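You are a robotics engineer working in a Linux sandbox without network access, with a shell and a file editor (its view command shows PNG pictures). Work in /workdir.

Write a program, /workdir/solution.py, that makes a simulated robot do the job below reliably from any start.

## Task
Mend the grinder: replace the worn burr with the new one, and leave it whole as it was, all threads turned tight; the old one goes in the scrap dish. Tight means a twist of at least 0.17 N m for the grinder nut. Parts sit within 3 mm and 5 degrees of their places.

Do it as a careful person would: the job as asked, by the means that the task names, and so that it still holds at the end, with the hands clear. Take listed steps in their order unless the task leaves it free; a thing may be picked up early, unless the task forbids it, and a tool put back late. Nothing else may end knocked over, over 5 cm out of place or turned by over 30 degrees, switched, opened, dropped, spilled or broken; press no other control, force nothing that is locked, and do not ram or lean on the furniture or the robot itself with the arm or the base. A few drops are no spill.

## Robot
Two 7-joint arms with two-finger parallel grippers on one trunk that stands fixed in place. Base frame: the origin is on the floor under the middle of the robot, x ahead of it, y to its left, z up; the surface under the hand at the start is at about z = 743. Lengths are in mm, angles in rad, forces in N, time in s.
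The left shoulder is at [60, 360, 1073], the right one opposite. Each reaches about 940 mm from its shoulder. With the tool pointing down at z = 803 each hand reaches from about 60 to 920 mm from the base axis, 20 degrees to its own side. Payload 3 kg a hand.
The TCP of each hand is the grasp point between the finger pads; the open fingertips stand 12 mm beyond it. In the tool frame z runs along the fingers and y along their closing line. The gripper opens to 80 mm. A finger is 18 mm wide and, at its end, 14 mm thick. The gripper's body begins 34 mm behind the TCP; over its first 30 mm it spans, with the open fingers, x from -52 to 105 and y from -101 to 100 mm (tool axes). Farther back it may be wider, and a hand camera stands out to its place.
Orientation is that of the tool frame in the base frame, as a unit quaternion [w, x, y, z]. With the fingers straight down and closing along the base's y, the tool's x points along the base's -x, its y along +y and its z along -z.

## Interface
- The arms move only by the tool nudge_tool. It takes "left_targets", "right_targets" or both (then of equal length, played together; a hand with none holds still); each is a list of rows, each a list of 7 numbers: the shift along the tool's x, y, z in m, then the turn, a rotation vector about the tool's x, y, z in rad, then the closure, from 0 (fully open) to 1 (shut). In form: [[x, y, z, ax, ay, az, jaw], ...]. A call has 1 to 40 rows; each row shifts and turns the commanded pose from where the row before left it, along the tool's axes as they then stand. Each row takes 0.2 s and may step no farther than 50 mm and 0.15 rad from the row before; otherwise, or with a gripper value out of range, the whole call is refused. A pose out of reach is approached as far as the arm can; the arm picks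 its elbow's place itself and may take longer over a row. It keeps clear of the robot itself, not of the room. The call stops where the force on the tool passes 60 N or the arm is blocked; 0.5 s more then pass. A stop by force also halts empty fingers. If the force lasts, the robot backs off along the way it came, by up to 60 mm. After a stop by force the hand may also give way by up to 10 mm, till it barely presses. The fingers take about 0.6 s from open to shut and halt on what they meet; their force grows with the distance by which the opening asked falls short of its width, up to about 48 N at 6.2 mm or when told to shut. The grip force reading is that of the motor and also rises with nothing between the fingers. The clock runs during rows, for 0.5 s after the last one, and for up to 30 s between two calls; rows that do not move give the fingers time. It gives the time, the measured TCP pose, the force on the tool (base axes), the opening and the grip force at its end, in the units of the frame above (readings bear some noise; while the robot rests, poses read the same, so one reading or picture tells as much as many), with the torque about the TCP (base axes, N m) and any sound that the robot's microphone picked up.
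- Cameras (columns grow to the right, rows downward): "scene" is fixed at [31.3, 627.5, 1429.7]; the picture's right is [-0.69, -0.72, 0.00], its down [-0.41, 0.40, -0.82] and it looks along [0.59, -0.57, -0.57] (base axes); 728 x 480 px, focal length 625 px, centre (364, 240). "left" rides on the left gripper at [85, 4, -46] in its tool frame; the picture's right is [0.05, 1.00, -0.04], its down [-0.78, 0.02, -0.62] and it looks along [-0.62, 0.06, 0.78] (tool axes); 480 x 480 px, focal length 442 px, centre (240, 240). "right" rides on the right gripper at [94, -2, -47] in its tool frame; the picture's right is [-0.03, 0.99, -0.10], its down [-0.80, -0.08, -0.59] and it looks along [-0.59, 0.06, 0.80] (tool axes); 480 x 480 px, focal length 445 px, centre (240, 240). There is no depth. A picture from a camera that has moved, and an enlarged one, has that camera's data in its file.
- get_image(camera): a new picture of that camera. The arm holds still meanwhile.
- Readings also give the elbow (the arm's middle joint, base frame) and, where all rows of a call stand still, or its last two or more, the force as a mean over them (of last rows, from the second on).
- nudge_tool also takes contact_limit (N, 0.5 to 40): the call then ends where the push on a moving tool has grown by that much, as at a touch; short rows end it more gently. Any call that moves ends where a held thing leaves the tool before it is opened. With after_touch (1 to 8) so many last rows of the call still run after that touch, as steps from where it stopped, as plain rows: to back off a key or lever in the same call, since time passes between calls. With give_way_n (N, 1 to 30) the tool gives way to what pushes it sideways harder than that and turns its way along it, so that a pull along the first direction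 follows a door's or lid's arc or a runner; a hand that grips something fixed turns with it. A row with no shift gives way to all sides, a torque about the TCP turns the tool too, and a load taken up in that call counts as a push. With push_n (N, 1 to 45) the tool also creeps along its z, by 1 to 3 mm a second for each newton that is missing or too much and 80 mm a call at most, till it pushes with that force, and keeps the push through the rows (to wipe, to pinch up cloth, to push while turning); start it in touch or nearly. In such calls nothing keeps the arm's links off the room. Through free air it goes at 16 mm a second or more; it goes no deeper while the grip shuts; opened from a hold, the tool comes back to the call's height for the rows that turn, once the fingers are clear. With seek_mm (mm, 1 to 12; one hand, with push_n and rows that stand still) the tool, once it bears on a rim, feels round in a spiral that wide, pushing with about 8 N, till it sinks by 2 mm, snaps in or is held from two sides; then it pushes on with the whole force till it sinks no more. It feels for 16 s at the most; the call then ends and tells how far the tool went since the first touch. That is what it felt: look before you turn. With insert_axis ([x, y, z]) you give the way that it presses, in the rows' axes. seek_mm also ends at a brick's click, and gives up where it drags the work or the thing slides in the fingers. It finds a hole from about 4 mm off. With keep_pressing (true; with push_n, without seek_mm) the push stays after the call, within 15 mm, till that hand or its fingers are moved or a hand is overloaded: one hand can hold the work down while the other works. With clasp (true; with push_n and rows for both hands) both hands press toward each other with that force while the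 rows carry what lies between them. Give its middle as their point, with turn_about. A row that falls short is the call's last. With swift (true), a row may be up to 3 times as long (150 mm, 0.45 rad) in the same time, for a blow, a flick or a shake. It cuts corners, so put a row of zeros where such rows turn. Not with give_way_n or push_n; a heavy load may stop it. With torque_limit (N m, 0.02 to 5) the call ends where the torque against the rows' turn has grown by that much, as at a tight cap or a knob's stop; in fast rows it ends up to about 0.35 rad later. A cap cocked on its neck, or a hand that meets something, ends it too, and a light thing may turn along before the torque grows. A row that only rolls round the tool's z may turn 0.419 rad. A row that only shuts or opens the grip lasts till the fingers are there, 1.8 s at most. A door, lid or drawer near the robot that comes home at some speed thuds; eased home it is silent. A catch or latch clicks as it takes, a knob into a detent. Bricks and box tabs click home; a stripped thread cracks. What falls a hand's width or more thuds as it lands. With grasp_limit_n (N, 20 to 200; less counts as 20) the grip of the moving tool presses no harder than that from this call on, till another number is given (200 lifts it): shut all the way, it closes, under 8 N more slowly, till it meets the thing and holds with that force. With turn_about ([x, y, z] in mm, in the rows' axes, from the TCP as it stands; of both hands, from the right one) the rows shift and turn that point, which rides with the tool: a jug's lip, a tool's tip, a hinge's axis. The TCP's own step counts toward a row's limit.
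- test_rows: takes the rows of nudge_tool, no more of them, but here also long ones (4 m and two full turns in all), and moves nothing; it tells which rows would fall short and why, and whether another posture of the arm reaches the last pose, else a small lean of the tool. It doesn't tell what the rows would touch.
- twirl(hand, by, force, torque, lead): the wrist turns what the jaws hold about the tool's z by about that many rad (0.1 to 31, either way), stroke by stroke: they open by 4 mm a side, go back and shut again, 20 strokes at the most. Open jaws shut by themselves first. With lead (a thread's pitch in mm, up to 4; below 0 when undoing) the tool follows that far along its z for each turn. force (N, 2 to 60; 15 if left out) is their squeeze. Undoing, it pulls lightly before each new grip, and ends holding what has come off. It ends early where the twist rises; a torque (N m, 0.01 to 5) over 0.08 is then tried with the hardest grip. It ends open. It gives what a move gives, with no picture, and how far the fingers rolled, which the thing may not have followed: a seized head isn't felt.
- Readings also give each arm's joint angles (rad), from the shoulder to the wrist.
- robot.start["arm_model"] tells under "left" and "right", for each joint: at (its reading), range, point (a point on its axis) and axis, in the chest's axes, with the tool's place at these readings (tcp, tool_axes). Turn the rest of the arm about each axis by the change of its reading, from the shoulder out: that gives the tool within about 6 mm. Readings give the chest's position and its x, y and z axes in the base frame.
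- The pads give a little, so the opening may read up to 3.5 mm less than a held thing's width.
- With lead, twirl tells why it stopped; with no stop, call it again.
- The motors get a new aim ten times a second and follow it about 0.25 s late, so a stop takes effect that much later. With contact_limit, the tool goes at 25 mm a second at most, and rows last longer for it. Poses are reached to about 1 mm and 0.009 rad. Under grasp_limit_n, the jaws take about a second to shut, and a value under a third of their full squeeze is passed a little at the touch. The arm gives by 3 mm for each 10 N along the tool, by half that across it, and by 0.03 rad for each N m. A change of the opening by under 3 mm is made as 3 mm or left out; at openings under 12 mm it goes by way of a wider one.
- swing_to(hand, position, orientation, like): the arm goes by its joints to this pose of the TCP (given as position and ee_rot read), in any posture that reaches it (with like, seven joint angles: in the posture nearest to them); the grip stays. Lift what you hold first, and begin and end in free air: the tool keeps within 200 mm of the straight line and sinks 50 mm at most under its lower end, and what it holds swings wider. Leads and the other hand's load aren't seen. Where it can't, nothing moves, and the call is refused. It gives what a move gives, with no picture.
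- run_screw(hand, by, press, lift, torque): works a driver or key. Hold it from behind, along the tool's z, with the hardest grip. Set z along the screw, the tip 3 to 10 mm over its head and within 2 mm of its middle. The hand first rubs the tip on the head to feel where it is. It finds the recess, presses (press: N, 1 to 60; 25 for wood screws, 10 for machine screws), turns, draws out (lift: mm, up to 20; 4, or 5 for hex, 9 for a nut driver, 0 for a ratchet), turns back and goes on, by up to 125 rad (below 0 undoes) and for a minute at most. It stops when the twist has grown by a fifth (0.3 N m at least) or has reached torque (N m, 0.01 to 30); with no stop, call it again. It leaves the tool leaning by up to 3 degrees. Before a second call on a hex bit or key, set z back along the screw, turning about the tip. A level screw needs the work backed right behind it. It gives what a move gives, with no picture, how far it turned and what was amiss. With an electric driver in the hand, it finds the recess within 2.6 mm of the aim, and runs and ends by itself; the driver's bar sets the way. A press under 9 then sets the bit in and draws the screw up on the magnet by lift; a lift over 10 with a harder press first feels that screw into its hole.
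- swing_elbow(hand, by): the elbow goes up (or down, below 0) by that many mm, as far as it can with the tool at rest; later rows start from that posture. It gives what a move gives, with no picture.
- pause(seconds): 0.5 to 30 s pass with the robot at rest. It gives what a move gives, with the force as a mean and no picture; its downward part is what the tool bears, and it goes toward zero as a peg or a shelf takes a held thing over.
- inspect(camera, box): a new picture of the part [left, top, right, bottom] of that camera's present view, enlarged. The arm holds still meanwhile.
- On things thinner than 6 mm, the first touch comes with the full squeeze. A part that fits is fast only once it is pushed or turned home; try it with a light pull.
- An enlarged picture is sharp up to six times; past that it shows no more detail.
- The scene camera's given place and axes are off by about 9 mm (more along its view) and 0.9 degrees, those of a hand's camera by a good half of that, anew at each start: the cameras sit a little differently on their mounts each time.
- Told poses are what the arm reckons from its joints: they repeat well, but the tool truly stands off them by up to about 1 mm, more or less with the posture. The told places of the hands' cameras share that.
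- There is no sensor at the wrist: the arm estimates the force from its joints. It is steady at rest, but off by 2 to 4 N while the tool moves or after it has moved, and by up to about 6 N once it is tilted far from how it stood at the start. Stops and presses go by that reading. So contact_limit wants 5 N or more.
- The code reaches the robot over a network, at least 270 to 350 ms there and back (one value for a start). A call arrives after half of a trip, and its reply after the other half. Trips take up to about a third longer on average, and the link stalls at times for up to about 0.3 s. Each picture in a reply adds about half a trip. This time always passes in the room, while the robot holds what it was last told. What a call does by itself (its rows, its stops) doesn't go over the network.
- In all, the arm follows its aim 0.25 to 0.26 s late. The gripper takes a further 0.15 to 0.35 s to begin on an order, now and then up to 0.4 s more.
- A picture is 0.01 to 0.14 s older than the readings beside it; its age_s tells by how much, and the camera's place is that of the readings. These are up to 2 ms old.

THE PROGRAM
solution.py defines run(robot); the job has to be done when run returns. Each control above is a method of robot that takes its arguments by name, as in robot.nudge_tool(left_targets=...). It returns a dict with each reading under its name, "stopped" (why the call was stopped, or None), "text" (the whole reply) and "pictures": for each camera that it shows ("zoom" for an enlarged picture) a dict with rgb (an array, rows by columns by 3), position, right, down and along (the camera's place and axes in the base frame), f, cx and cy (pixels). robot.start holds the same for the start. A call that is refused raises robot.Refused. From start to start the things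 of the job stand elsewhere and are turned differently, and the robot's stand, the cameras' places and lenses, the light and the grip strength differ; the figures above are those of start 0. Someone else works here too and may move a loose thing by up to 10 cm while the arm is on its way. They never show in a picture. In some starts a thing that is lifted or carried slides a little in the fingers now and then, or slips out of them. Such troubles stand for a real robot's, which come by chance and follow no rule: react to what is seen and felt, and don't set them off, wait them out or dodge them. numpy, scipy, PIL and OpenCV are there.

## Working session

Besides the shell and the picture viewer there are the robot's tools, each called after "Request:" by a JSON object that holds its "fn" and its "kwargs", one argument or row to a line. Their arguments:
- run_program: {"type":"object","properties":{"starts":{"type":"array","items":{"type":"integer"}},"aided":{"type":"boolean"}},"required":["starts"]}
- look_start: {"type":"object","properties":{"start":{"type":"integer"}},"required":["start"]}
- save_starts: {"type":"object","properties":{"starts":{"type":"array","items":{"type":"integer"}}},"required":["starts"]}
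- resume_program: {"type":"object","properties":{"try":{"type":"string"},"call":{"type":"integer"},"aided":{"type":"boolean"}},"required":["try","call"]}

Start 0 reads:
time_s: 0.0
left_position: [569.6, 357.3, 1127.0]
left_ee_rot: [0.0, 0.0, 1.0, 0.0]
left_ft_force: [0.0, -0.1, 0.0]
left_ft_torque: [0.01, 0.0, 0.0]
left_opening: 80.1
left_grasp_force: 0.1
left_joint angles: [0.009, -0.15, -0.003, 2.096, 0.0, 1.196, 0.005]
left_elbow: [93.9, 359.9, 1398.1]
right_position: [661.7, -118.3, 1120.2]
right_ee_rot: [0.0, 0.0, 1.0, 0.0]
right_ft_force: [0.0, -0.1, 0.0]
right_ft_torque: [0.0, -0.01, 0.01]
right_opening: 80.1
right_grasp_force: 0.1
right_joint angles: [0.297, 0.286, 0.099, 1.562, -0.03, 1.293, 0.4]
right_elbow: [218.2, -302.9, 1353.1]
chest position: [-0.0, 0.2, 1072.9]
chest axes: [[1.0, 0.0, 0.0], [0.0, 1.0, 0.0], [0.0, 0.0, 1.0]]
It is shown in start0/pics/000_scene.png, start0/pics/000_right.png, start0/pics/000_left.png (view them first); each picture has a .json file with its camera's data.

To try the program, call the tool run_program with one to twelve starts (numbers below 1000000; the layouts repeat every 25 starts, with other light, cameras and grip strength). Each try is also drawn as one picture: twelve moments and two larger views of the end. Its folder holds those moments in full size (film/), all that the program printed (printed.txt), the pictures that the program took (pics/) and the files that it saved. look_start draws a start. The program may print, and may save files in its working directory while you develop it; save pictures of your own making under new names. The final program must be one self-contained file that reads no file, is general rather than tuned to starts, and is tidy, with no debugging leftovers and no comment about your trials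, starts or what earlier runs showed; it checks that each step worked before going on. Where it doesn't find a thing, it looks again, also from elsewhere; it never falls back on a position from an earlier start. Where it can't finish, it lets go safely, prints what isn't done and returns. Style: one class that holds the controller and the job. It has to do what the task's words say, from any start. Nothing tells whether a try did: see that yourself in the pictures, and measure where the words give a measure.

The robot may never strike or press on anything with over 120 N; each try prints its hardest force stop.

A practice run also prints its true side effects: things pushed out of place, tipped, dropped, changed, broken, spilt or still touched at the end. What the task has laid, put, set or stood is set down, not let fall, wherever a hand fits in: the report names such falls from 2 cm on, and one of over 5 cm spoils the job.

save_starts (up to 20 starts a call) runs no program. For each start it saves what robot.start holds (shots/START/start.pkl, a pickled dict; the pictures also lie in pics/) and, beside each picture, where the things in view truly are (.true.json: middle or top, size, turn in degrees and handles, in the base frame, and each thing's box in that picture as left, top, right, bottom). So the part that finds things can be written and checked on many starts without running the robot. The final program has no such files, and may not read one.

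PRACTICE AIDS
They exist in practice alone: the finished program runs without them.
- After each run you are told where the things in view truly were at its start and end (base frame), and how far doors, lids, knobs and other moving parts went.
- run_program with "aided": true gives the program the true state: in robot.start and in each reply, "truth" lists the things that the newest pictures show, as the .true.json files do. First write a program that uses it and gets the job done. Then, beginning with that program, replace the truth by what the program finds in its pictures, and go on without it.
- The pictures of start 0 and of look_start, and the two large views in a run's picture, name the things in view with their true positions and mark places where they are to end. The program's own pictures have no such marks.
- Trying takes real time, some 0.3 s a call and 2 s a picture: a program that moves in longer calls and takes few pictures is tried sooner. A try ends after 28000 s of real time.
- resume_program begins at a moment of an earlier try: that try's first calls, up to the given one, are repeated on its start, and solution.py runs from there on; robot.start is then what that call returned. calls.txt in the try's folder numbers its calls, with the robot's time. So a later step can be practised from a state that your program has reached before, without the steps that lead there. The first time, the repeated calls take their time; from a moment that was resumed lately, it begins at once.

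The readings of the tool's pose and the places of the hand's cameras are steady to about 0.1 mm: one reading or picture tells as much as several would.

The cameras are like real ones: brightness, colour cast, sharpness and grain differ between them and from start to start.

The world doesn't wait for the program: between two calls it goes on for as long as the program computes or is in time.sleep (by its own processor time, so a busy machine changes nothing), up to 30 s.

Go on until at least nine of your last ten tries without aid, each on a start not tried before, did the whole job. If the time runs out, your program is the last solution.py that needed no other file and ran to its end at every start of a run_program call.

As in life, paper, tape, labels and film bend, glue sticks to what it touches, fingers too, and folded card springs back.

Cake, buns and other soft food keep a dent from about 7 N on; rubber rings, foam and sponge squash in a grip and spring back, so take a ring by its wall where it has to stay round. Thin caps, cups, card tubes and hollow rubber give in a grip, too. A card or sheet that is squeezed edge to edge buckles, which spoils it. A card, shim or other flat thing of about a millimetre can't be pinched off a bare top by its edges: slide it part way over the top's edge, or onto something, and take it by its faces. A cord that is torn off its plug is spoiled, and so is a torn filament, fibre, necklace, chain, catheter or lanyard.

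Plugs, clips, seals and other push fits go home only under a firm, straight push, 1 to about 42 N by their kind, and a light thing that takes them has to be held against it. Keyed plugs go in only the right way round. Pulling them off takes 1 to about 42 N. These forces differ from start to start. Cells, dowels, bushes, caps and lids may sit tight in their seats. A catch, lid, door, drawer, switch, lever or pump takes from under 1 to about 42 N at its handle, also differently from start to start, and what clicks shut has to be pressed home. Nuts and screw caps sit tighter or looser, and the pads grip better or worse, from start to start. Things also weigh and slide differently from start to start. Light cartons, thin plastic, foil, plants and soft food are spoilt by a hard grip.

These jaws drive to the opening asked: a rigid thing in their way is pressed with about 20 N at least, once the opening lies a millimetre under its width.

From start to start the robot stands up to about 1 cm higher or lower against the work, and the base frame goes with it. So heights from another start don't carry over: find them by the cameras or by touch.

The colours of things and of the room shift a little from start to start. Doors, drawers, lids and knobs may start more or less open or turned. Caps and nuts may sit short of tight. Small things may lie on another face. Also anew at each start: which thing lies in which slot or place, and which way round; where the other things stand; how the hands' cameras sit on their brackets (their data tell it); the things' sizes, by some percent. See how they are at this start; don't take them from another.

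```bash
cd /workdir; ls -laR . | head -50; cat start0/pics/*.json; nproc; python3 -V
```

```text
.:
total 16
drwxr-xr-x  4 agent agent 4096 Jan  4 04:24 .
drwxr-xr-x 22 root  root  4096 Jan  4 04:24 ..
drwxr-xr-x  2 agent agent 4096 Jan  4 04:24 pics
drwxr-xr-x  3 agent agent 4096 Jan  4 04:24 start0

./pics:
total 8
drwxr-xr-x 2 agent agent 4096 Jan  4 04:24 .
drwxr-xr-x 4 agent agent 4096 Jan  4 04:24 ..

./start0:
total 12
drwxr-xr-x 3 agent agent 4096 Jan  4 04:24 .
drwxr-xr-x 4 agent agent 4096 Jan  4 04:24 ..
drwxr-xr-x 2 agent agent 4096 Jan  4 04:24 pics

./start0/pics:
total 1144
drwxr-xr-x 2 agent agent   4096 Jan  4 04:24 .
drwxr-xr-x 3 agent agent   4096 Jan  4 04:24 ..
-rw-r--r-- 1 agent agent    194 Jan  1  1970 000_left.json
-rw-r--r-- 1 agent agent 233129 Jan  1  1970 000_left.png
-rw-r--r-- 1 agent agent    196 Jan  1  1970 000_right.json
-rw-r--r-- 1 agent agent 352565 Jan  1  1970 000_right.png
-rw-r--r-- 1 agent agent    196 Jan  1  1970 000_scene.json
-rw-r--r-- 1 agent agent 560833 Jan  1  1970 000_scene.png
{"position": [484.5, 361.7, 1173.7], "right": [-0.0541, 0.9979, 0.0374], "down": [0.7816, 0.019, 0.6235], "along": [0.6215, 0.063, -0.7809], "f": 441.5, "cx": 240.0, "cy": 240.0, "age_s": 0.052}{"position": [566.5, -120.9, 1166.5], "right": [0.0275, 0.9949, 0.0975], "down": [0.8032, -0.0801, 0.5902], "along": [0.595, 0.0621, -0.8014], "f": 444.7, "cx": 240.0, "cy": 240.0, "age_s": 0.046}{"position": [31.3, 627.5, 1429.7], "right": [-0.6918, -0.7221, 0.0], "down": [-0.4138, 0.3965, -0.8195], "along": [0.5917, -0.5669, -0.5731], "f": 624.8, "cx": 364.0, "cy": 240.0, "age_s": 0.025}2
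Python 3.13.15
```

View /workdir/start0/pics/000_scene.png

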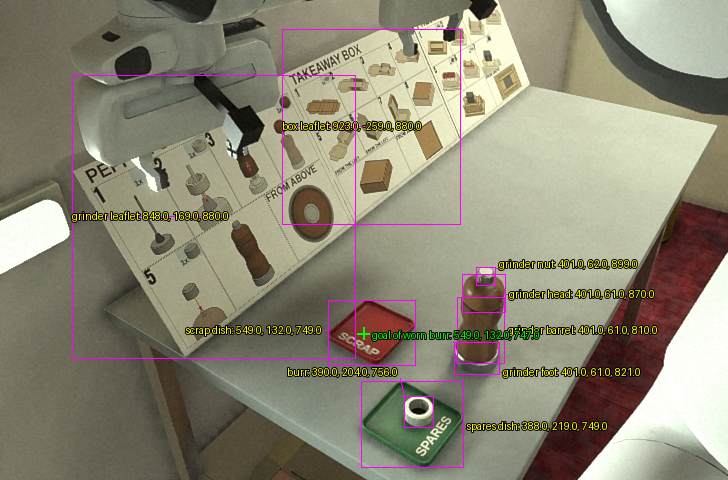

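View /workdir/start0/pics/000_right.png

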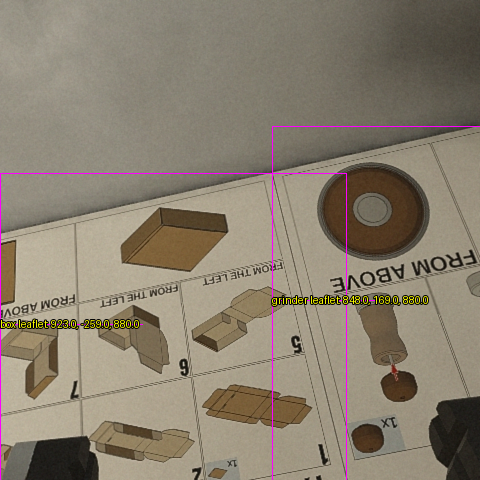

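View /workdir/start0/pics/000_left.png

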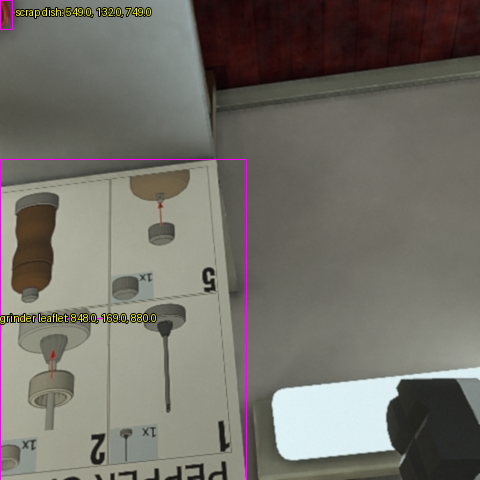

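Request:
{"fn": "save_starts", "kwargs": {
  "starts": [0,1,2,3,4,5,6,7,8,9,10,11,12]
}}

```text
shots/0: start.pkl, pics/000_scene.true.json, pics/000_right.true.json, pics/000_left.true.json
shots/1: start.pkl, pics/000_scene.true.json, pics/000_right.true.json, pics/000_left.true.json
shots/2: start.pkl, pics/000_scene.true.json, pics/000_right.true.json, pics/000_left.true.json
shots/3: start.pkl, pics/000_scene.true.json, pics/000_right.true.json, pics/000_left.true.json
shots/4: start.pkl, pics/000_scene.true.json, pics/000_right.true.json, pics/000_left.true.json
shots/5: start.pkl, pics/000_scene.true.json, pics/000_right.true.json, pics/000_left.true.json
shots/6: start.pkl, pics/000_scene.true.json, pics/000_right.true.json, pics/000_left.true.json
shots/7: start.pkl, pics/000_scene.true.json, pics/000_right.true.json, pics/000_left.true.json
shots/8: start.pkl, pics/000_scene.true.json, pics/000_right.true.json, pics/000_left.true.json
shots/9: start.pkl, pics/000_scene.true.json, pics/000_right.true.json, pics/000_left.true.json
shots/10: start.pkl, pics/000_scene.true.json, pics/000_right.true.json, pics/000_left.true.json
shots/11: start.pkl, pics/000_scene.true.json, pics/000_right.true.json, pics/000_left.true.json
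shots/12: start.pkl, pics/000_scene.true.json, pics/000_right.true.json, pics/000_left.true.json
```

Request:
{"fn": "look_start", "kwargs": {
  "start": 1
}}

```text
time_s: 0.0
left_position: [504.7, 196.4, 1118.2]
left_ee_rot: [0.0, 0.0, 1.0, 0.0]
left_ft_force: [0.0, 0.0, 0.0]
left_ft_torque: [0.0, 0.0, 0.0]
left_opening: 80.0
left_grasp_force: 0.0
left_joint angles: [0.19, -0.258, 0.15, 2.229, 0.042, 1.169, 0.319]
left_elbow: [56.0, 347.9, 1399.0]
right_position: [443.3, -282.8, 1111.6]
right_ee_rot: [0.0, 0.001, 1.0, 0.001]
right_ft_force: [0.0, 0.0, 0.0]
right_ft_torque: [0.0, 0.0, 0.0]
right_opening: 80.0
right_grasp_force: 0.2
right_joint angles: [0.099, -0.517, 0.086, 2.477, 0.047, 1.18, 0.159]
right_elbow: [-24.9, -361.1, 1388.0]
chest position: [0.1, -0.0, 1072.9]
chest axes: [[1.0, 0.0, 0.0], [0.0, 1.0, 0.0], [0.0, 0.0, 1.0]]
pictures: runs/002_start1/pics/000_scene.png, runs/002_start1/pics/000_right.png, runs/002_start1/pics/000_left.png
```

```bash
cd /workdir; cat shots/0/pics/000_scene.true.json; echo; cat shots/1/pics/000_scene.true.json; echo; python3 -c "
import pickle
d=pickle.load(open('shots/0/start.pkl','rb'))
for k,v in d.items():
    if k=='pictures':
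        for c,p in v.items(): print(c,{a:(b if a!='rgb' else b.shape) for a,b in p.items()})
    else: print(k,repr(v))
"
python3 -c "
from PIL import Image
ims=[Image.open(f'shots/{i}/pics/000_scene.png') for i in range(12)]
W=Image.new('RGB',(728*3,480*4))
for i,m in enumerate(ims): W.paste(m,((i%3)*728,(i//3)*480))
W.save('pics/m0.png')
"
```

```text
{"time_s": 0.0, "things": [{"name": "grinder foot", "centre": [401.0, 61.0, 821.0], "size": [65.0, 65.0, 157.0], "yaw": -144.0, "tilt": 0, "foot_top_z": [743.0, 900.0], "box": [454, 342, 499, 374]}, {"name": "burr", "centre": [390.0, 204.0, 756.0], "size": [39.0, 39.0, 18.0], "yaw": -31.0, "tilt": 0, "foot_top_z": [747.0, 765.0], "box": [404, 396, 433, 427]}, {"name": "grinder barrel", "centre": [401.0, 61.0, 810.0], "size": [59.0, 59.0, 93.0], "yaw": -144.0, "tilt": 0, "foot_top_z": [763.0, 856.0], "box": [457, 297, 504, 363]}, {"name": "grinder head", "centre": [401.0, 61.0, 870.0], "size": [57.0, 57.0, 42.0], "yaw": -144.0, "tilt": 0, "foot_top_z": [849.0, 891.0], "box": [462, 274, 505, 312]}, {"name": "grinder nut", "centre": [401.0, 62.0, 899.0], "size": [23.0, 23.0, 15.0], "yaw": -78.0, "tilt": 0, "foot_top_z": [892.0, 907.0], "box": [476, 267, 495, 285]}, {"name": "mill scrap", "top": [549.0, 132.0, 747.0], "size": [93.0, 102.0], "yaw": -172.0}, {"name": "box leaflet", "centre": [923.0, -259.0, 880.0], "size": [434.0, 199.0, 274.0], "yaw": -80.0, "tilt": 0, "foot_top_z": [743.0, 1017.0], "box": [282, 29, 460, 224]}, {"name": "scrap dish", "centre": [549.0, 132.0, 749.0], "size": [99.0, 108.0, 12.0], "yaw": -172.0, "tilt": 0, "foot_top_z": [743.0, 755.0], "box": [328, 300, 415, 365]}, {"name": "spares dish", "centre": [388.0, 219.0, 749.0], "size": [99.0, 108.0, 12.0], "yaw": -82.0, "tilt": 0, "foot_top_z": [743.0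, 755.0], "box": [361, 381, 463, 467]}, {"name": "grinder leaflet", "centre": [848.0, 169.0, 880.0], "size": [434.0, 199.0, 274.0], "yaw": -80.0, "tilt": 0, "foot_top_z": [743.0, 1017.0], "box": [72, 75, 355, 358]}]}
{"time_s": 0.0, "things": [{"name": "grinder foot", "centre": [500.0, -80.0, 819.0], "size": [62.0, 62.0, 151.0], "yaw": -54.0, "tilt": 0, "foot_top_z": [744.0, 895.0], "box": [366, 331, 410, 359]}, {"name": "burr", "centre": [501.0, 41.0, 757.0], "size": [37.0, 37.0, 18.0], "yaw": 162.0, "tilt": 0, "foot_top_z": [748.0, 765.0], "box": [345, 383, 374, 413]}, {"name": "grinder barrel", "centre": [500.0, -80.0, 808.0], "size": [57.0, 57.0, 90.0], "yaw": -54.0, "tilt": 0, "foot_top_z": [763.0, 853.0], "box": [368, 283, 410, 348]}, {"name": "grinder head", "centre": [500.0, -80.0, 866.0], "size": [55.0, 55.0, 40.0], "yaw": -54.0, "tilt": 0, "foot_top_z": [846.0, 886.0], "box": [369, 259, 410, 296]}, {"name": "grinder nut", "centre": [500.0, -80.0, 894.0], "size": [22.0, 22.0, 15.0], "yaw": -55.0, "tilt": 0, "foot_top_z": [887.0, 902.0], "box": [382, 252, 399, 269]}, {"name": "mill scrap", "top": [688.0, 22.0, 748.0], "size": [92.0, 99.0], "yaw": 73.0}, {"name": "spares dish", "centre": [523.0, 45.0, 750.0], "size": [98.0, 104.0, 12.0], "yaw": -94.0, "tilt": 0, "foot_top_z": [744.0, 756.0], "box": [293, 363, 391, 440]}, {"name": "scrap dish", "centre": [688.0, 22.0, 750.0], "size": [98.0, 104.0, 12.0], "yaw": 73.0, "tilt": 0, "foot_top_z": [744.0, 756.0], "box": [188, 324, 286, 396]}]}
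stopped None
text 'time_s: 0.0\nleft_position: [569.6, 357.3, 1127.0]\nleft_ee_rot: [0.0, 0.0, 1.0, 0.0]\nleft_ft_force: [0.0, -0.1, 0.0]\nleft_ft_torque: [0.01, 0.0, 0.0]\nleft_opening: 80.1\nleft_grasp_force: 0.1\nleft_joint angles: [0.009, -0.15, -0.003, 2.096, 0.0, 1.196, 0.005]\nleft_elbow: [93.9, 359.9, 1398.1]\nright_position: [661.7, -118.3, 1120.2]\nright_ee_rot: [0.0, 0.0, 1.0, 0.0]\nright_ft_force: [0.0, -0.1, 0.0]\nright_ft_torque: [0.0, -0.01, 0.01]\nright_opening: 80.1\nright_grasp_force: 0.1\nright_joint angles: [0.297, 0.286, 0.099, 1.562, -0.03, 1.293, 0.4]\nright_elbow: [218.2, -302.9, 1353.1]\nchest position: [-0.0, 0.2, 1072.9]\nchest axes: [[1.0, 0.0, 0.0], [0.0, 1.0, 0.0], [0.0, 0.0, 1.0]]'
time_s 0.0
left_position [569.6, 357.3, 1127.0]
left_ee_rot [0.0, 0.0, 1.0, 0.0]
left_ft_force [0.0, -0.1, 0.0]
left_ft_torque [0.01, 0.0, 0.0]
left_opening 80.1
left_grasp_force 0.1
left_joint angles [0.009, -0.15, -0.003, 2.096, 0.0, 1.196, 0.005]
left_elbow [93.9, 359.9, 1398.1]
right_position [661.7, -118.3, 1120.2]
right_ee_rot [0.0, 0.0, 1.0, 0.0]
right_ft_force [0.0, -0.1, 0.0]
right_ft_torque [0.0, -0.01, 0.01]
right_opening 80.1
right_grasp_force 0.1
right_joint angles [0.297, 0.286, 0.099, 1.562, -0.03, 1.293, 0.4]
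right_elbow [218.2, -302.9, 1353.1]
chest position [-0.0, 0.2, 1072.9]
chest axes [[1.0, 0.0, 0.0], [0.0, 1.0, 0.0], [0.0, 0.0, 1.0]]
scene {'position': array([  31.3,  627.5, 1429.7]), 'right': array([-0.6918, -0.7221,  0.    ]), 'down': array([-0.4138,  0.3965, -0.8195]), 'along': array([ 0.5917, -0.5669, -0.5731]), 'f': 624.8, 'cx': 364.0, 'cy': 240.0, 'age_s': 0.025, 'rgb': (480, 728, 3)}
right {'position': array([ 566.5, -120.9, 1166.5]), 'right': array([0.0275, 0.9949, 0.0975]), 'down': array([ 0.8032, -0.0801,  0.5902]), 'along': array([ 0.595 ,  0.0621, -0.8014]), 'f': 444.7, 'cx': 240.0, 'cy': 240.0, 'age_s': 0.046, 'rgb': (480, 480, 3)}
left {'position': array([ 484.5,  361.7, 1173.7]), 'right': array([-0.0541,  0.9979,  0.0374]), 'down': array([0.7816, 0.019 , 0.6235]), 'along': array([ 0.6215,  0.063 , -0.7809]), 'f': 441.5, 'cx': 240.0, 'cy': 240.0, 'age_s': 0.052, 'rgb': (480, 480, 3)}
arm_model {'left': {'at': [0.0089, -0.15027, -0.00332, 2.09579, -0.0007, 1.1959, 0.00541], 'range': [[-2.86234, 2.86234], [-1.72788, 1.72788], [-2.86234, 2.86234], [0.10472, 3.03687], [-2.86234, 2.86234], [-0.57596, 3.12414], [-3.64774, 2.07694]], 'point': [[60.0, 360.0, 0.0], [60.0, 360.0, 0.0], [12.7, 360.4, 312.4], [94.3, 360.0, 324.8], [481.8, 357.7, 261.0], [481.8, 357.7, 261.0], [569.8, 357.2, 154.0]], 'axis': [[0.0, 0.0, -1.0], [0.0089, 1.0, 0.0], [0.1497, -0.0013, -0.9887], [0.0057, 1.0, -0.0005], [-0.9306, 0.0054, 0.366], [0.0059, 1.0, 0.0002], [-0.0001, -0.0002, 1.0]], 'slides': [False, False, False, False, False, False, False], 'tcp': [569.8, 357.3, 54.0], 'tool_axes': [[-1.0, 0.0005, -0.0001], [0.0005, 1.0, 0.0002], [0.0001, 0.0002, -1.0]]}, 'right': {'at': [0.29636, 0.28676, 0.09948, 1.56277, -0.02932, 1.29277, 0.4002], 'range': [[-2.86234, 2.86234], [-1.72788, 1.72788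], [-2.86234, 2.86234], [0.10472, 3.03687], [-2.86234, 2.86234], [-0.57596, 3.12414], [-3.64774, 2.07694]], 'point': [[60.0, -360.0, 0.0], [60.0, -360.0, 0.0], [145.5, -333.9, 303.1], [218.4, -303.1, 279.9], [580.3, -152.8, 254.0], [580.3, -152.8, 254.0], [661.5, -118.5, 147.1]], 'axis': [[0.0, 0.0, 1.0], [-0.2921, 0.9564, 0.0], [0.2705, 0.0826, 0.9592], [-0.3817, 0.9239, 0.0281], [0.886, 0.3743, -0.2738], [-0.3892, 0.9211, -0.0001], [0.0007, 0.0002, -1.0]], 'slides': [False, False, False, False, False, False, False], 'tcp': [661.6, -118.5, 47.1], 'tool_axes': [[-1.0, 0.0005, -0.0007], [0.0005, 1.0, 0.0002], [0.0007, 0.0002, -1.0]]}}
```

View /workdir/pics/m0.png

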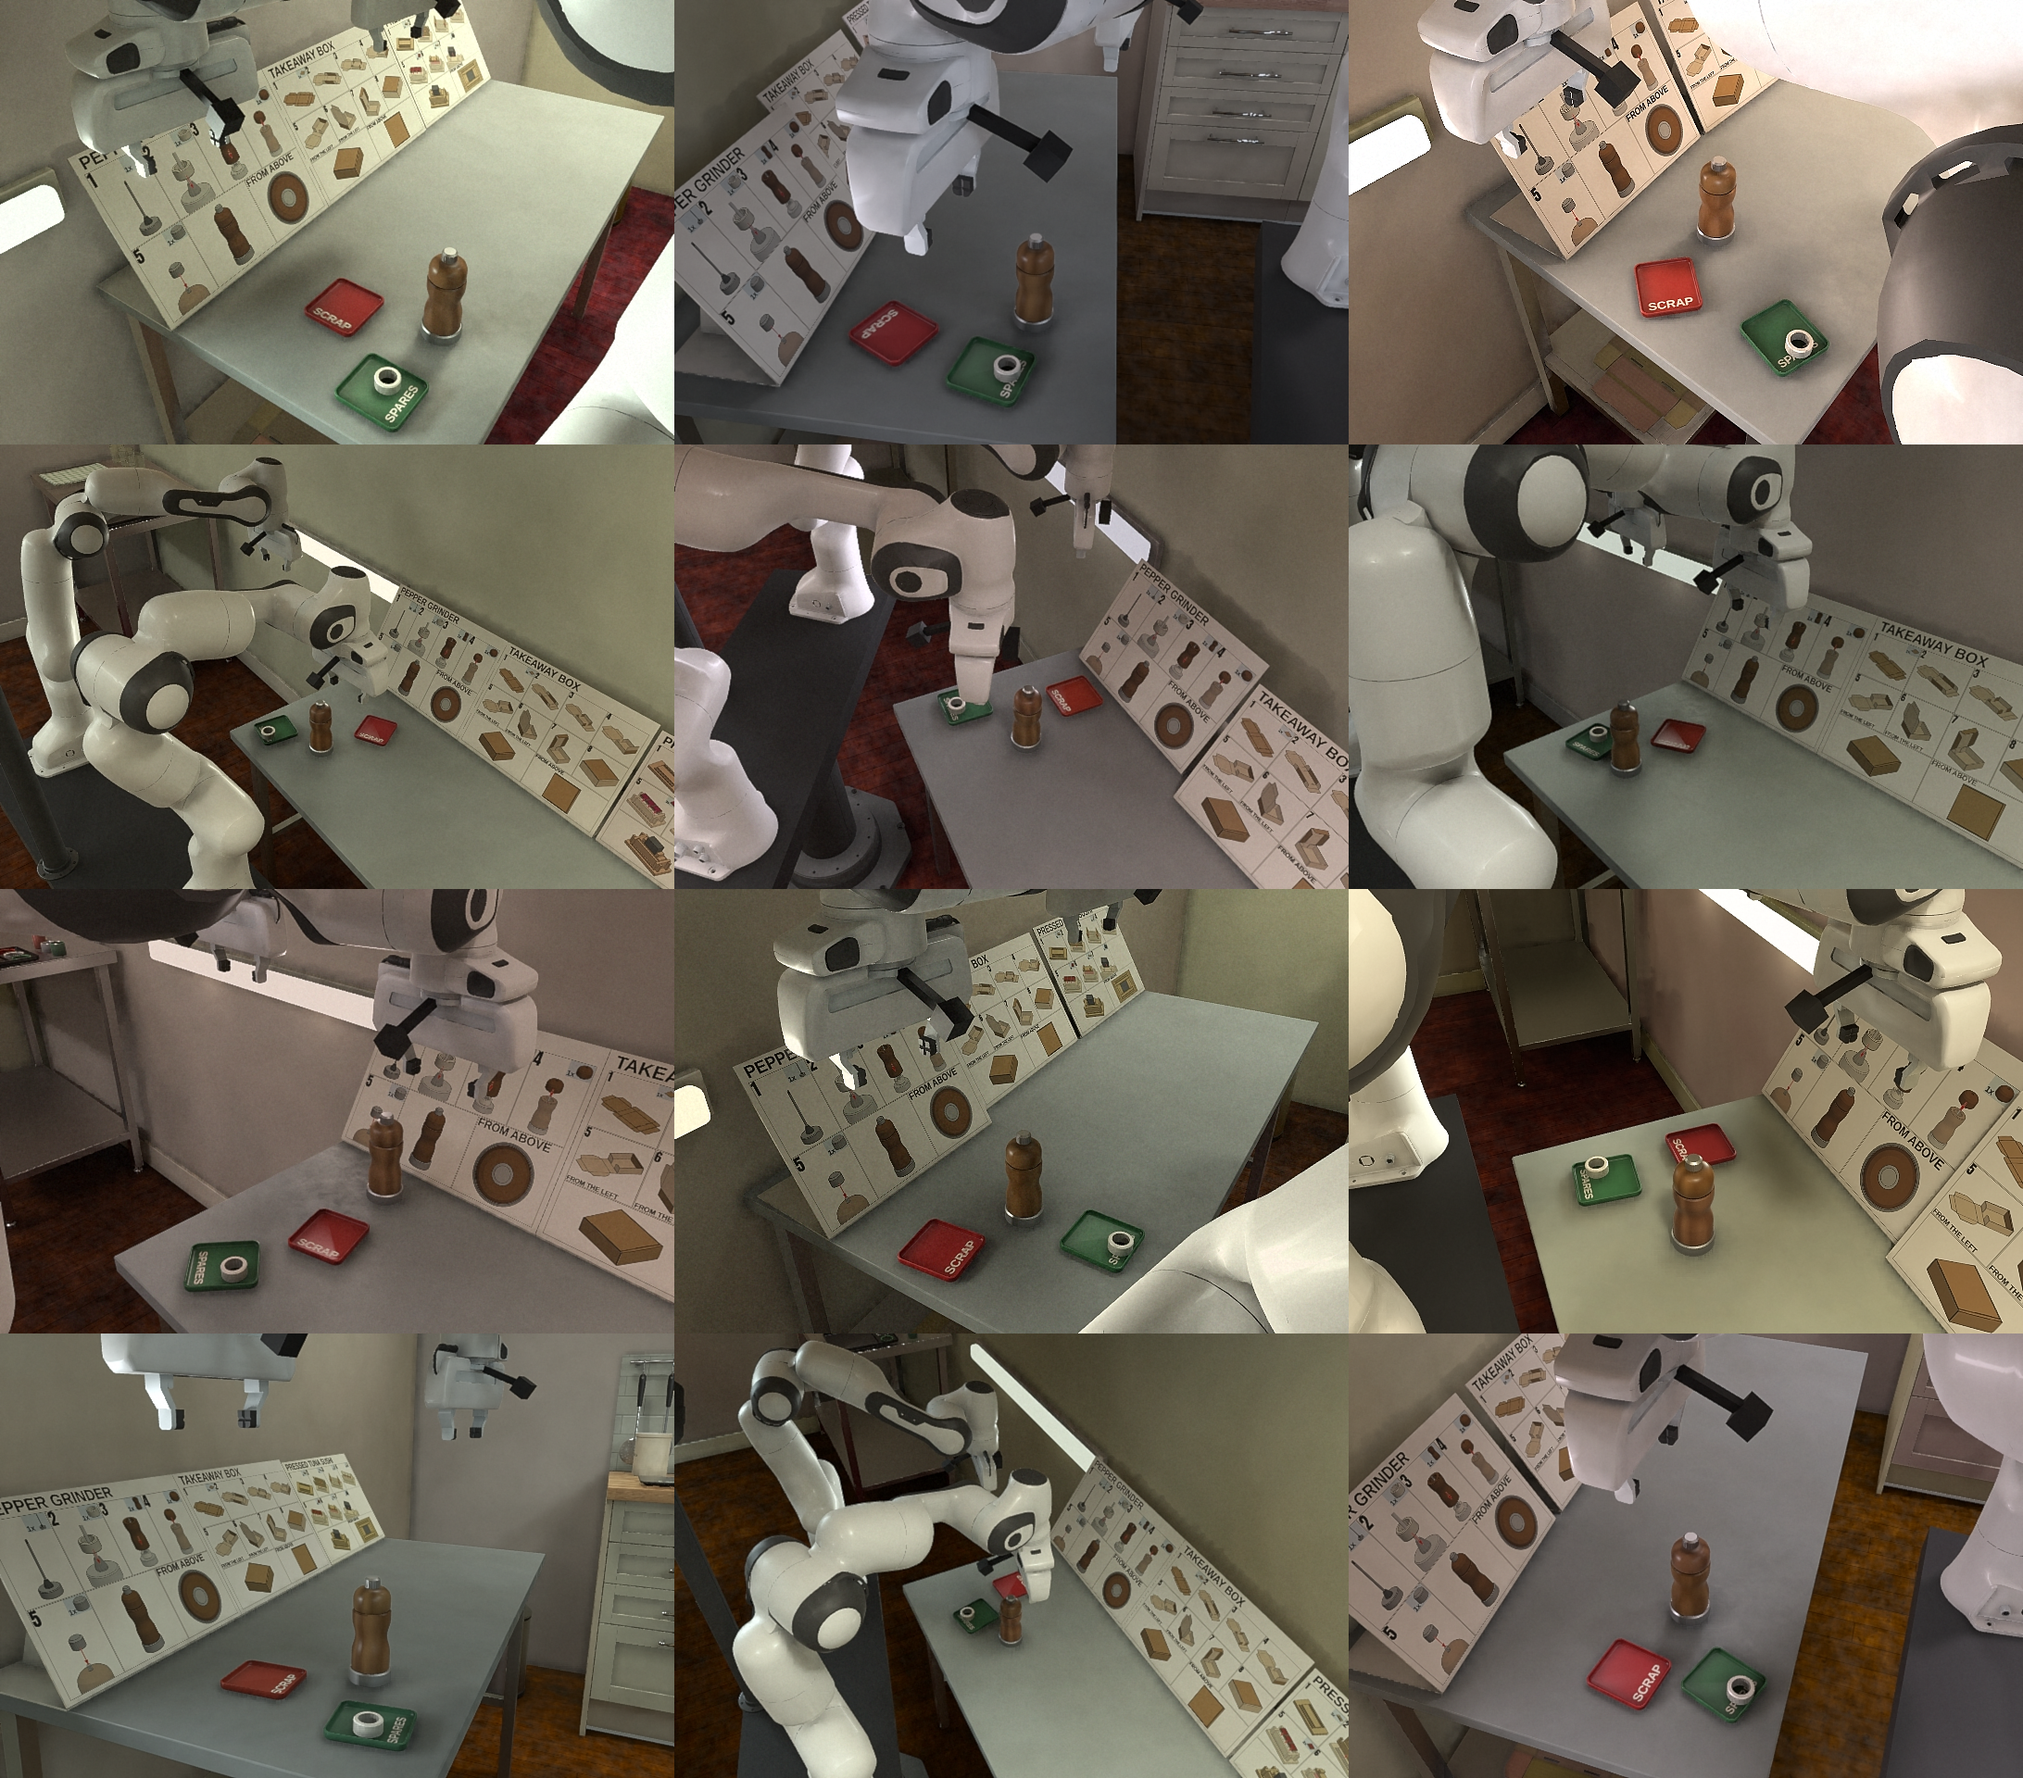

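Request:
{"fn": "save_starts", "kwargs": {
  "starts": [13,14,15,16,17,18,19,20,21,22,23,24]
}}

```text
shots/13: start.pkl, pics/000_scene.true.json, pics/000_right.true.json, pics/000_left.true.json
shots/14: start.pkl, pics/000_scene.true.json, pics/000_right.true.json, pics/000_left.true.json
shots/15: start.pkl, pics/000_scene.true.json, pics/000_right.true.json, pics/000_left.true.json
shots/16: start.pkl, pics/000_scene.true.json, pics/000_right.true.json, pics/000_left.true.json
shots/17: start.pkl, pics/000_scene.true.json, pics/000_right.true.json, pics/000_left.true.json
shots/18: start.pkl, pics/000_scene.true.json, pics/000_right.true.json, pics/000_left.true.json
shots/19: start.pkl, pics/000_scene.true.json, pics/000_right.true.json, pics/000_left.true.json
shots/20: start.pkl, pics/000_scene.true.json, pics/000_right.true.json, pics/000_left.true.json
shots/21: start.pkl, pics/000_scene.true.json, pics/000_right.true.json, pics/000_left.true.json
shots/22: start.pkl, pics/000_scene.true.json, pics/000_right.true.json, pics/000_left.true.json
shots/23: start.pkl, pics/000_scene.true.json, pics/000_right.true.json, pics/000_left.true.json
shots/24: start.pkl, pics/000_scene.true.json, pics/000_right.true.json, pics/000_left.true.json
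```

```bash
cd /workdir; python3 -c "
import json,pickle,numpy as np
for i in range(25):
    T={}
    for c in ['scene','left','right']:
        for t in json.load(open(f'shots/{i}/pics/000_{c}.true.json'))['things']: T[t['name']]=t
    d=pickle.load(open(f'shots/{i}/start.pkl','rb'))
    g=lambda n:(T[n]['centre'],T[n]['size']) if n in T else None
    print(i,'foot',g('grinder foot'),'nut',g('grinder nut'),'burr',g('burr'))
    print('   scrap',g('scrap dish'),'spares',g('spares dish'), 'leaf',g('grinder leaflet'),T.get('grinder leaflet',{}).get('yaw'))
    print('   L',d['left_position'],'R',d['right_position'],'cam',d['pictures']['scene']['position'],d['pictures']['scene']['f'], [n for n in T if n not in ('grinder foot','grinder nut','burr','scrap dish','spares dish','grinder leaflet','grinder head','grinder barrel','mill scrap')])
"
python3 -c "
from PIL import Image
ims=[Image.open(f'shots/{i}/pics/000_scene.png') for i in range(12,25)]
W=Image.new('RGB',(728*3,480*5))
for i,m in enumerate(ims): W.paste(m,((i%3)*728,(i//3)*480))
W.save('pics/m1.png')
"
```

```text
0 foot ([401.0, 61.0, 821.0], [65.0, 65.0, 157.0]) nut ([401.0, 62.0, 899.0], [23.0, 23.0, 15.0]) burr ([390.0, 204.0, 756.0], [39.0, 39.0, 18.0])
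   scrap ([549.0, 132.0, 749.0], [99.0, 108.0, 12.0]) spares ([388.0, 219.0, 749.0], [99.0, 108.0, 12.0]) leaf ([848.0, 169.0, 880.0], [434.0, 199.0, 274.0]) -80.0
   L [569.6, 357.3, 1127.0] R [661.7, -118.3, 1120.2] cam [  31.3  627.5 1429.7] 624.8 ['box leaflet']
1 foot ([500.0, -80.0, 819.0], [62.0, 62.0, 151.0]) nut ([500.0, -80.0, 894.0], [22.0, 22.0, 15.0]) burr ([501.0, 41.0, 757.0], [37.0, 37.0, 18.0])
   scrap ([688.0, 22.0, 750.0], [98.0, 104.0, 12.0]) spares ([523.0, 45.0, 750.0], [98.0, 104.0, 12.0]) leaf None None
   L [504.7, 196.4, 1118.2] R [443.3, -282.8, 1111.6] cam [ 299.6  601.1 1398.8] 659.4 []
2 foot ([584.0, -170.0, 817.0], [65.0, 65.0, 159.0]) nut ([584.0, -170.0, 894.0], [24.0, 23.0, 15.0]) burr ([371.0, -23.0, 751.0], [39.0, 39.0, 18.0])
   scrap ([593.0, -24.0, 743.0], [96.0, 104.0, 12.0]) spares None leaf None None
   L [632.0, 123.7, 1148.5] R [397.3, -346.8, 1127.5] cam [ 262.   499.5 1528.5] 659.4 []
3 foot ([531.0, -129.0, 831.0], [67.0, 67.0, 163.0]) nut ([531.0, -129.0, 911.0], [24.0, 24.0, 16.0]) burr ([455.0, 15.0, 763.0], [40.0, 40.0, 19.0])
   scrap None spares None leaf None None
   L [653.7, 192.1, 1172.9] R [447.9, -322.9, 1113.1] cam [ -287.2 -1090.5  1921.3] 659.4 []
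4 foot ([585.0, -84.0, 828.0], [65.0, 65.0, 158.0]) nut ([585.0, -84.0, 906.0], [23.0, 23.0, 15.0]) burr ([422.0, -8.0, 762.0], [39.0, 39.0, 18.0])
   scrap ([686.0, 59.0, 755.0], [99.0, 107.0, 11.0]) spares None leaf ([879.0, 78.0, 875.0], [399.0, 183.0, 252.0]) -57.0
   L [668.5, 173.5, 1102.8] R [523.5, -277.7, 1137.8] cam [ 623.5 -929.4 1779.6] 659.4 []
5 foot ([433.0, 46.0, 815.0], [62.0, 62.0, 151.0]) nut ([433.0, 46.0, 891.0], [22.0, 22.0, 15.0]) burr ([427.0, 172.0, 753.0], [37.0, 37.0, 18.0])
   scrap ([581.0, 90.0, 746.0], [99.0, 103.0, 12.0]) spares ([417.0, 159.0, 746.0], [99.0, 103.0, 12.0]) leaf ([856.0, 122.0, 877.0], [434.0, 199.0, 274.0]) -80.0
   L [589.6, 288.4, 1098.5] R [576.8, -152.4, 1123.7] cam [  21.3 -860.4 1493.9] 659.4 []
6 foot ([764.0, -15.0, 821.0], [64.0, 64.0, 154.0]) nut ([764.0, -15.0, 897.0], [23.0, 23.0, 15.0]) burr ([457.0, 2.0, 757.0], [38.0, 38.0, 18.0])
   scrap ([615.0, -33.0, 750.0], [97.0, 105.0, 12.0]) spares ([455.0, 27.0, 750.0], [97.0, 105.0, 12.0]) leaf ([946.0, -40.0, 881.0], [434.0, 199.0, 274.0]) -89.0
   L [650.1, 199.7, 1125.1] R [632.8, -212.5, 1077.6] cam [  98.4 -600.9 1366. ] 659.4 []
7 foot ([477.0, 57.0, 824.0], [63.0, 63.0, 152.0]) nut ([477.0, 57.0, 900.0], [23.0, 22.0, 15.0]) burr ([317.0, 22.0, 761.0], [37.0, 37.0, 18.0])
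   scrap ([515.0, 201.0, 754.0], [99.0, 103.0, 11.0]) spares None leaf None None
   L [438.3, 296.5, 1131.5] R [539.5, -183.0, 1151.1] cam [ -19.2  606.7 1395.2] 651.9 []
8 foot ([435.0, -60.0, 827.0], [65.0, 65.0, 158.0]) nut ([435.0, -60.0, 906.0], [23.0, 23.0, 15.0]) burr ([350.0, 141.0, 761.0], [39.0, 39.0, 18.0])
   scrap ([535.0, 123.0, 754.0], [98.0, 105.0, 12.0]) spares None leaf ([809.0, 5.0, 885.0], [434.0, 199.0, 274.0]) -92.0
   L [635.5, 206.6, 1178.2] R [567.9, -212.3, 1132.6] cam [ 173.7 -612.8 1468. ] 659.4 ['box leaflet']
9 foot ([658.0, -89.0, 814.0], [65.0, 65.0, 156.0]) nut ([658.0, -89.0, 891.0], [23.0, 23.0, 15.0]) burr ([565.0, 49.0, 749.0], [38.0, 38.0, 18.0])
   scrap None spares ([570.0, 35.0, 742.0], [93.0, 107.0, 11.0]) leaf None None
   L [622.2, 239.8, 1132.1] R [616.2, -271.5, 1107.2] cam [ 152.   643.2 1142.4] 659.4 []
10 foot ([501.0, 32.0, 825.0], [65.0, 65.0, 157.0]) nut ([501.0, 32.0, 903.0], [23.0, 23.0, 15.0]) burr ([401.0, 138.0, 760.0], [38.0, 38.0, 18.0])
   scrap ([558.0, 223.0, 752.0], [93.0, 107.0, 11.0]) spares ([424.0, 132.0, 752.0], [93.0, 107.0, 11.0]) leaf ([860.0, 222.0, 884.0], [434.0, 199.0, 274.0]) -78.0
   L [496.1, 333.5, 1065.2] R [504.4, -105.3, 1098.2] cam [  243.9 -1031.3  2050.3] 659.4 []
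11 foot ([514.0, -139.0, 813.0], [68.0, 68.0, 165.0]) nut ([514.0, -139.0, 895.0], [24.0, 24.0, 16.0]) burr ([385.0, -16.0, 744.0], [40.0, 40.0, 19.0])
   scrap None spares None leaf None None
   L [481.9, 53.8, 1188.2] R [420.0, -355.6, 1186.0] cam [ 268.6  477.  1538.7] 659.4 []
12 foot ([513.0, 28.0, 818.0], [66.0, 66.0, 161.0]) nut ([513.0, 28.0, 897.0], [24.0, 23.0, 16.0]) burr ([336.0, 95.0, 751.0], [39.0, 39.0, 19.0])
   scrap ([521.0, 143.0, 744.0], [98.0, 102.0, 12.0]) spares ([347.0, 82.0, 744.0], [98.0, 102.0, 12.0]) leaf ([825.0, 114.0, 874.0], [432.0, 198.0, 273.0]) -78.0
   L [508.6, 311.4, 1079.4] R [664.7, -145.1, 1110.7] cam [ 159.3 -617.8 1394.2] 659.4 ['box leaflet']
13 foot ([347.0, -161.0, 828.0], [66.0, 66.0, 159.0]) nut ([347.0, -161.0, 906.0], [24.0, 23.0, 15.0]) burr ([385.0, 0.0, 761.0], [39.0, 39.0, 19.0])
   scrap None spares ([372.0, -8.0, 754.0], [93.0, 104.0, 12.0]) leaf None None
   L [334.1, 32.6, 1172.0] R [456.7, -384.2, 1181.5] cam [ 261.3  490.1 1444.1] 659.1 []
14 foot ([713.0, -97.0, 811.0], [64.0, 64.0, 155.0]) nut ([713.0, -97.0, 887.0], [23.0, 23.0, 15.0]) burr ([525.0, -7.0, 746.0], [38.0, 38.0, 18.0])
   scrap ([699.0, 134.0, 739.0], [97.0, 107.0, 12.0]) spares ([544.0, -27.0, 739.0], [97.0, 107.0, 12.0]) leaf None None
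   L [479.9, 193.2, 1071.2] R [577.4, -298.6, 1050.4] cam [ 848.2 -909.4 1708.5] 659.4 []
15 foot ([579.0, 74.0, 820.0], [66.0, 66.0, 161.0]) nut ([579.0, 74.0, 899.0], [24.0, 23.0, 16.0]) burr ([460.0, 78.0, 753.0], [39.0, 39.0, 19.0])
   scrap None spares ([467.0, 96.0, 746.0], [100.0, 107.0, 11.0]) leaf None None
   L [491.4, 308.5, 1105.0] R [542.3, -172.4, 1125.3] cam [  112.6 -1034.4  2005. ] 659.4 []
16 foot ([714.0, -8.0, 814.0], [63.0, 63.0, 152.0]) nut ([714.0, -8.0, 890.0], [23.0, 22.0, 15.0]) burr ([504.0, 39.0, 750.0], [37.0, 37.0, 18.0])
   scrap None spares ([520.0, 14.0, 743.0], [100.0, 108.0, 11.0]) leaf None None
   L [476.4, 274.0, 1100.9] R [575.5, -165.4, 1078.9] cam [ 308.4 -972.1 1545.3] 659.4 []
17 foot ([554.0, -223.0, 826.0], [63.0, 63.0, 154.0]) nut ([554.0, -223.0, 902.0], [23.0, 22.0, 15.0]) burr ([412.0, 19.0, 762.0], [38.0, 38.0, 18.0])
   scrap ([570.0, -58.0, 755.0], [94.0, 104.0, 11.0]) spares ([426.0, 26.0, 755.0], [94.0, 104.0, 11.0]) leaf ([924.0, -146.0, 886.0], [434.0, 199.0, 274.0]) -94.0
   L [596.5, 29.5, 1061.9] R [489.5, -496.2, 1084.4] cam [ 242.2  971.4 1226.7] 659.4 []
18 foot ([505.0, -95.0, 820.0], [68.0, 68.0, 164.0]) nut ([505.0, -95.0, 901.0], [24.0, 24.0, 16.0]) burr ([375.0, 54.0, 751.0], [40.0, 40.0, 19.0])
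   scrap ([545.0, 61.0, 744.0], [92.0, 107.0, 12.0]) spares None leaf None None
   L [599.8, 238.0, 1135.8] R [537.9, -309.1, 1148.5] cam [ 186.7 -704.5 1371.3] 659.4 ['box leaflet']
19 foot ([533.0, -114.0, 811.0], [66.0, 66.0, 159.0]) nut ([533.0, -114.0, 889.0], [24.0, 23.0, 15.0]) burr ([479.0, 107.0, 745.0], [39.0, 39.0, 18.0])
   scrap None spares ([466.0, 115.0, 738.0], [99.0, 106.0, 12.0]) leaf None None
   L [601.9, 207.5, 1133.8] R [475.4, -336.5, 1135.9] cam [ 173.6 -697.2 1369.9] 659.4 []
20 foot ([587.0, -62.0, 824.0], [65.0, 65.0, 157.0]) nut ([587.0, -62.0, 901.0], [23.0, 23.0, 15.0]) burr ([398.0, 71.0, 759.0], [38.0, 38.0, 18.0])
   scrap ([681.0, 127.0, 752.0], [96.0, 109.0, 12.0]) spares ([412.0, 67.0, 752.0], [96.0, 109.0, 12.0]) leaf None None
   L [612.6, 225.1, 1109.7] R [627.2, -213.9, 1167.3] cam [ 184.8  617.5 1442.6] 627.1 []
21 foot ([598.0, -31.0, 829.0], [69.0, 69.0, 168.0]) nut ([598.0, -31.0, 912.0], [25.0, 24.0, 16.0]) burr ([678.0, 139.0, 759.0], [41.0, 41.0, 19.0])
   scrap ([711.0, -96.0, 751.0], [95.0, 106.0, 11.0]) spares None leaf None None
   L [513.4, 192.8, 1223.0] R [514.9, -205.3, 1136.6] cam [ 744.5 -532.3 1578.6] 546.6 []
22 foot ([560.0, 25.0, 823.0], [64.0, 64.0, 155.0]) nut ([560.0, 25.0, 899.0], [23.0, 23.0, 15.0]) burr ([540.0, 194.0, 758.0], [38.0, 38.0, 18.0])
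   scrap ([698.0, 141.0, 751.0], [93.0, 102.0, 12.0]) spares ([524.0, 208.0, 751.0], [93.0, 102.0, 12.0]) leaf None None
   L [520.5, 317.0, 1064.5] R [490.4, -196.8, 1151.2] cam [ 351.3 -562.3 1404.6] 659.4 []
23 foot ([458.0, -43.0, 828.0], [64.0, 64.0, 156.0]) nut ([458.0, -43.0, 904.0], [23.0, 23.0, 15.0]) burr ([395.0, 99.0, 762.0], [38.0, 38.0, 18.0])
   scrap ([632.0, 58.0, 755.0], [92.0, 107.0, 11.0]) spares ([419.0, 106.0, 755.0], [92.0, 107.0, 11.0]) leaf ([848.0, 60.0, 875.0], [397.0, 182.0, 251.0]) -80.0
   L [604.5, 232.7, 1138.1] R [521.5, -178.3, 1163.8] cam [   6.3  916.5 1545.8] 659.4 []
24 foot ([534.0, -74.0, 809.0], [65.0, 65.0, 157.0]) nut ([534.0, -74.0, 886.0], [23.0, 23.0, 15.0]) burr ([420.0, 31.0, 743.0], [39.0, 39.0, 18.0])
   scrap ([639.0, 84.0, 736.0], [96.0, 104.0, 12.0]) spares ([435.0, 29.0, 736.0], [96.0, 104.0, 12.0]) leaf None None
   L [507.6, 176.9, 1119.8] R [571.3, -254.1, 1093.7] cam [ 307.8  990.6 1514. ] 659.4 []
```

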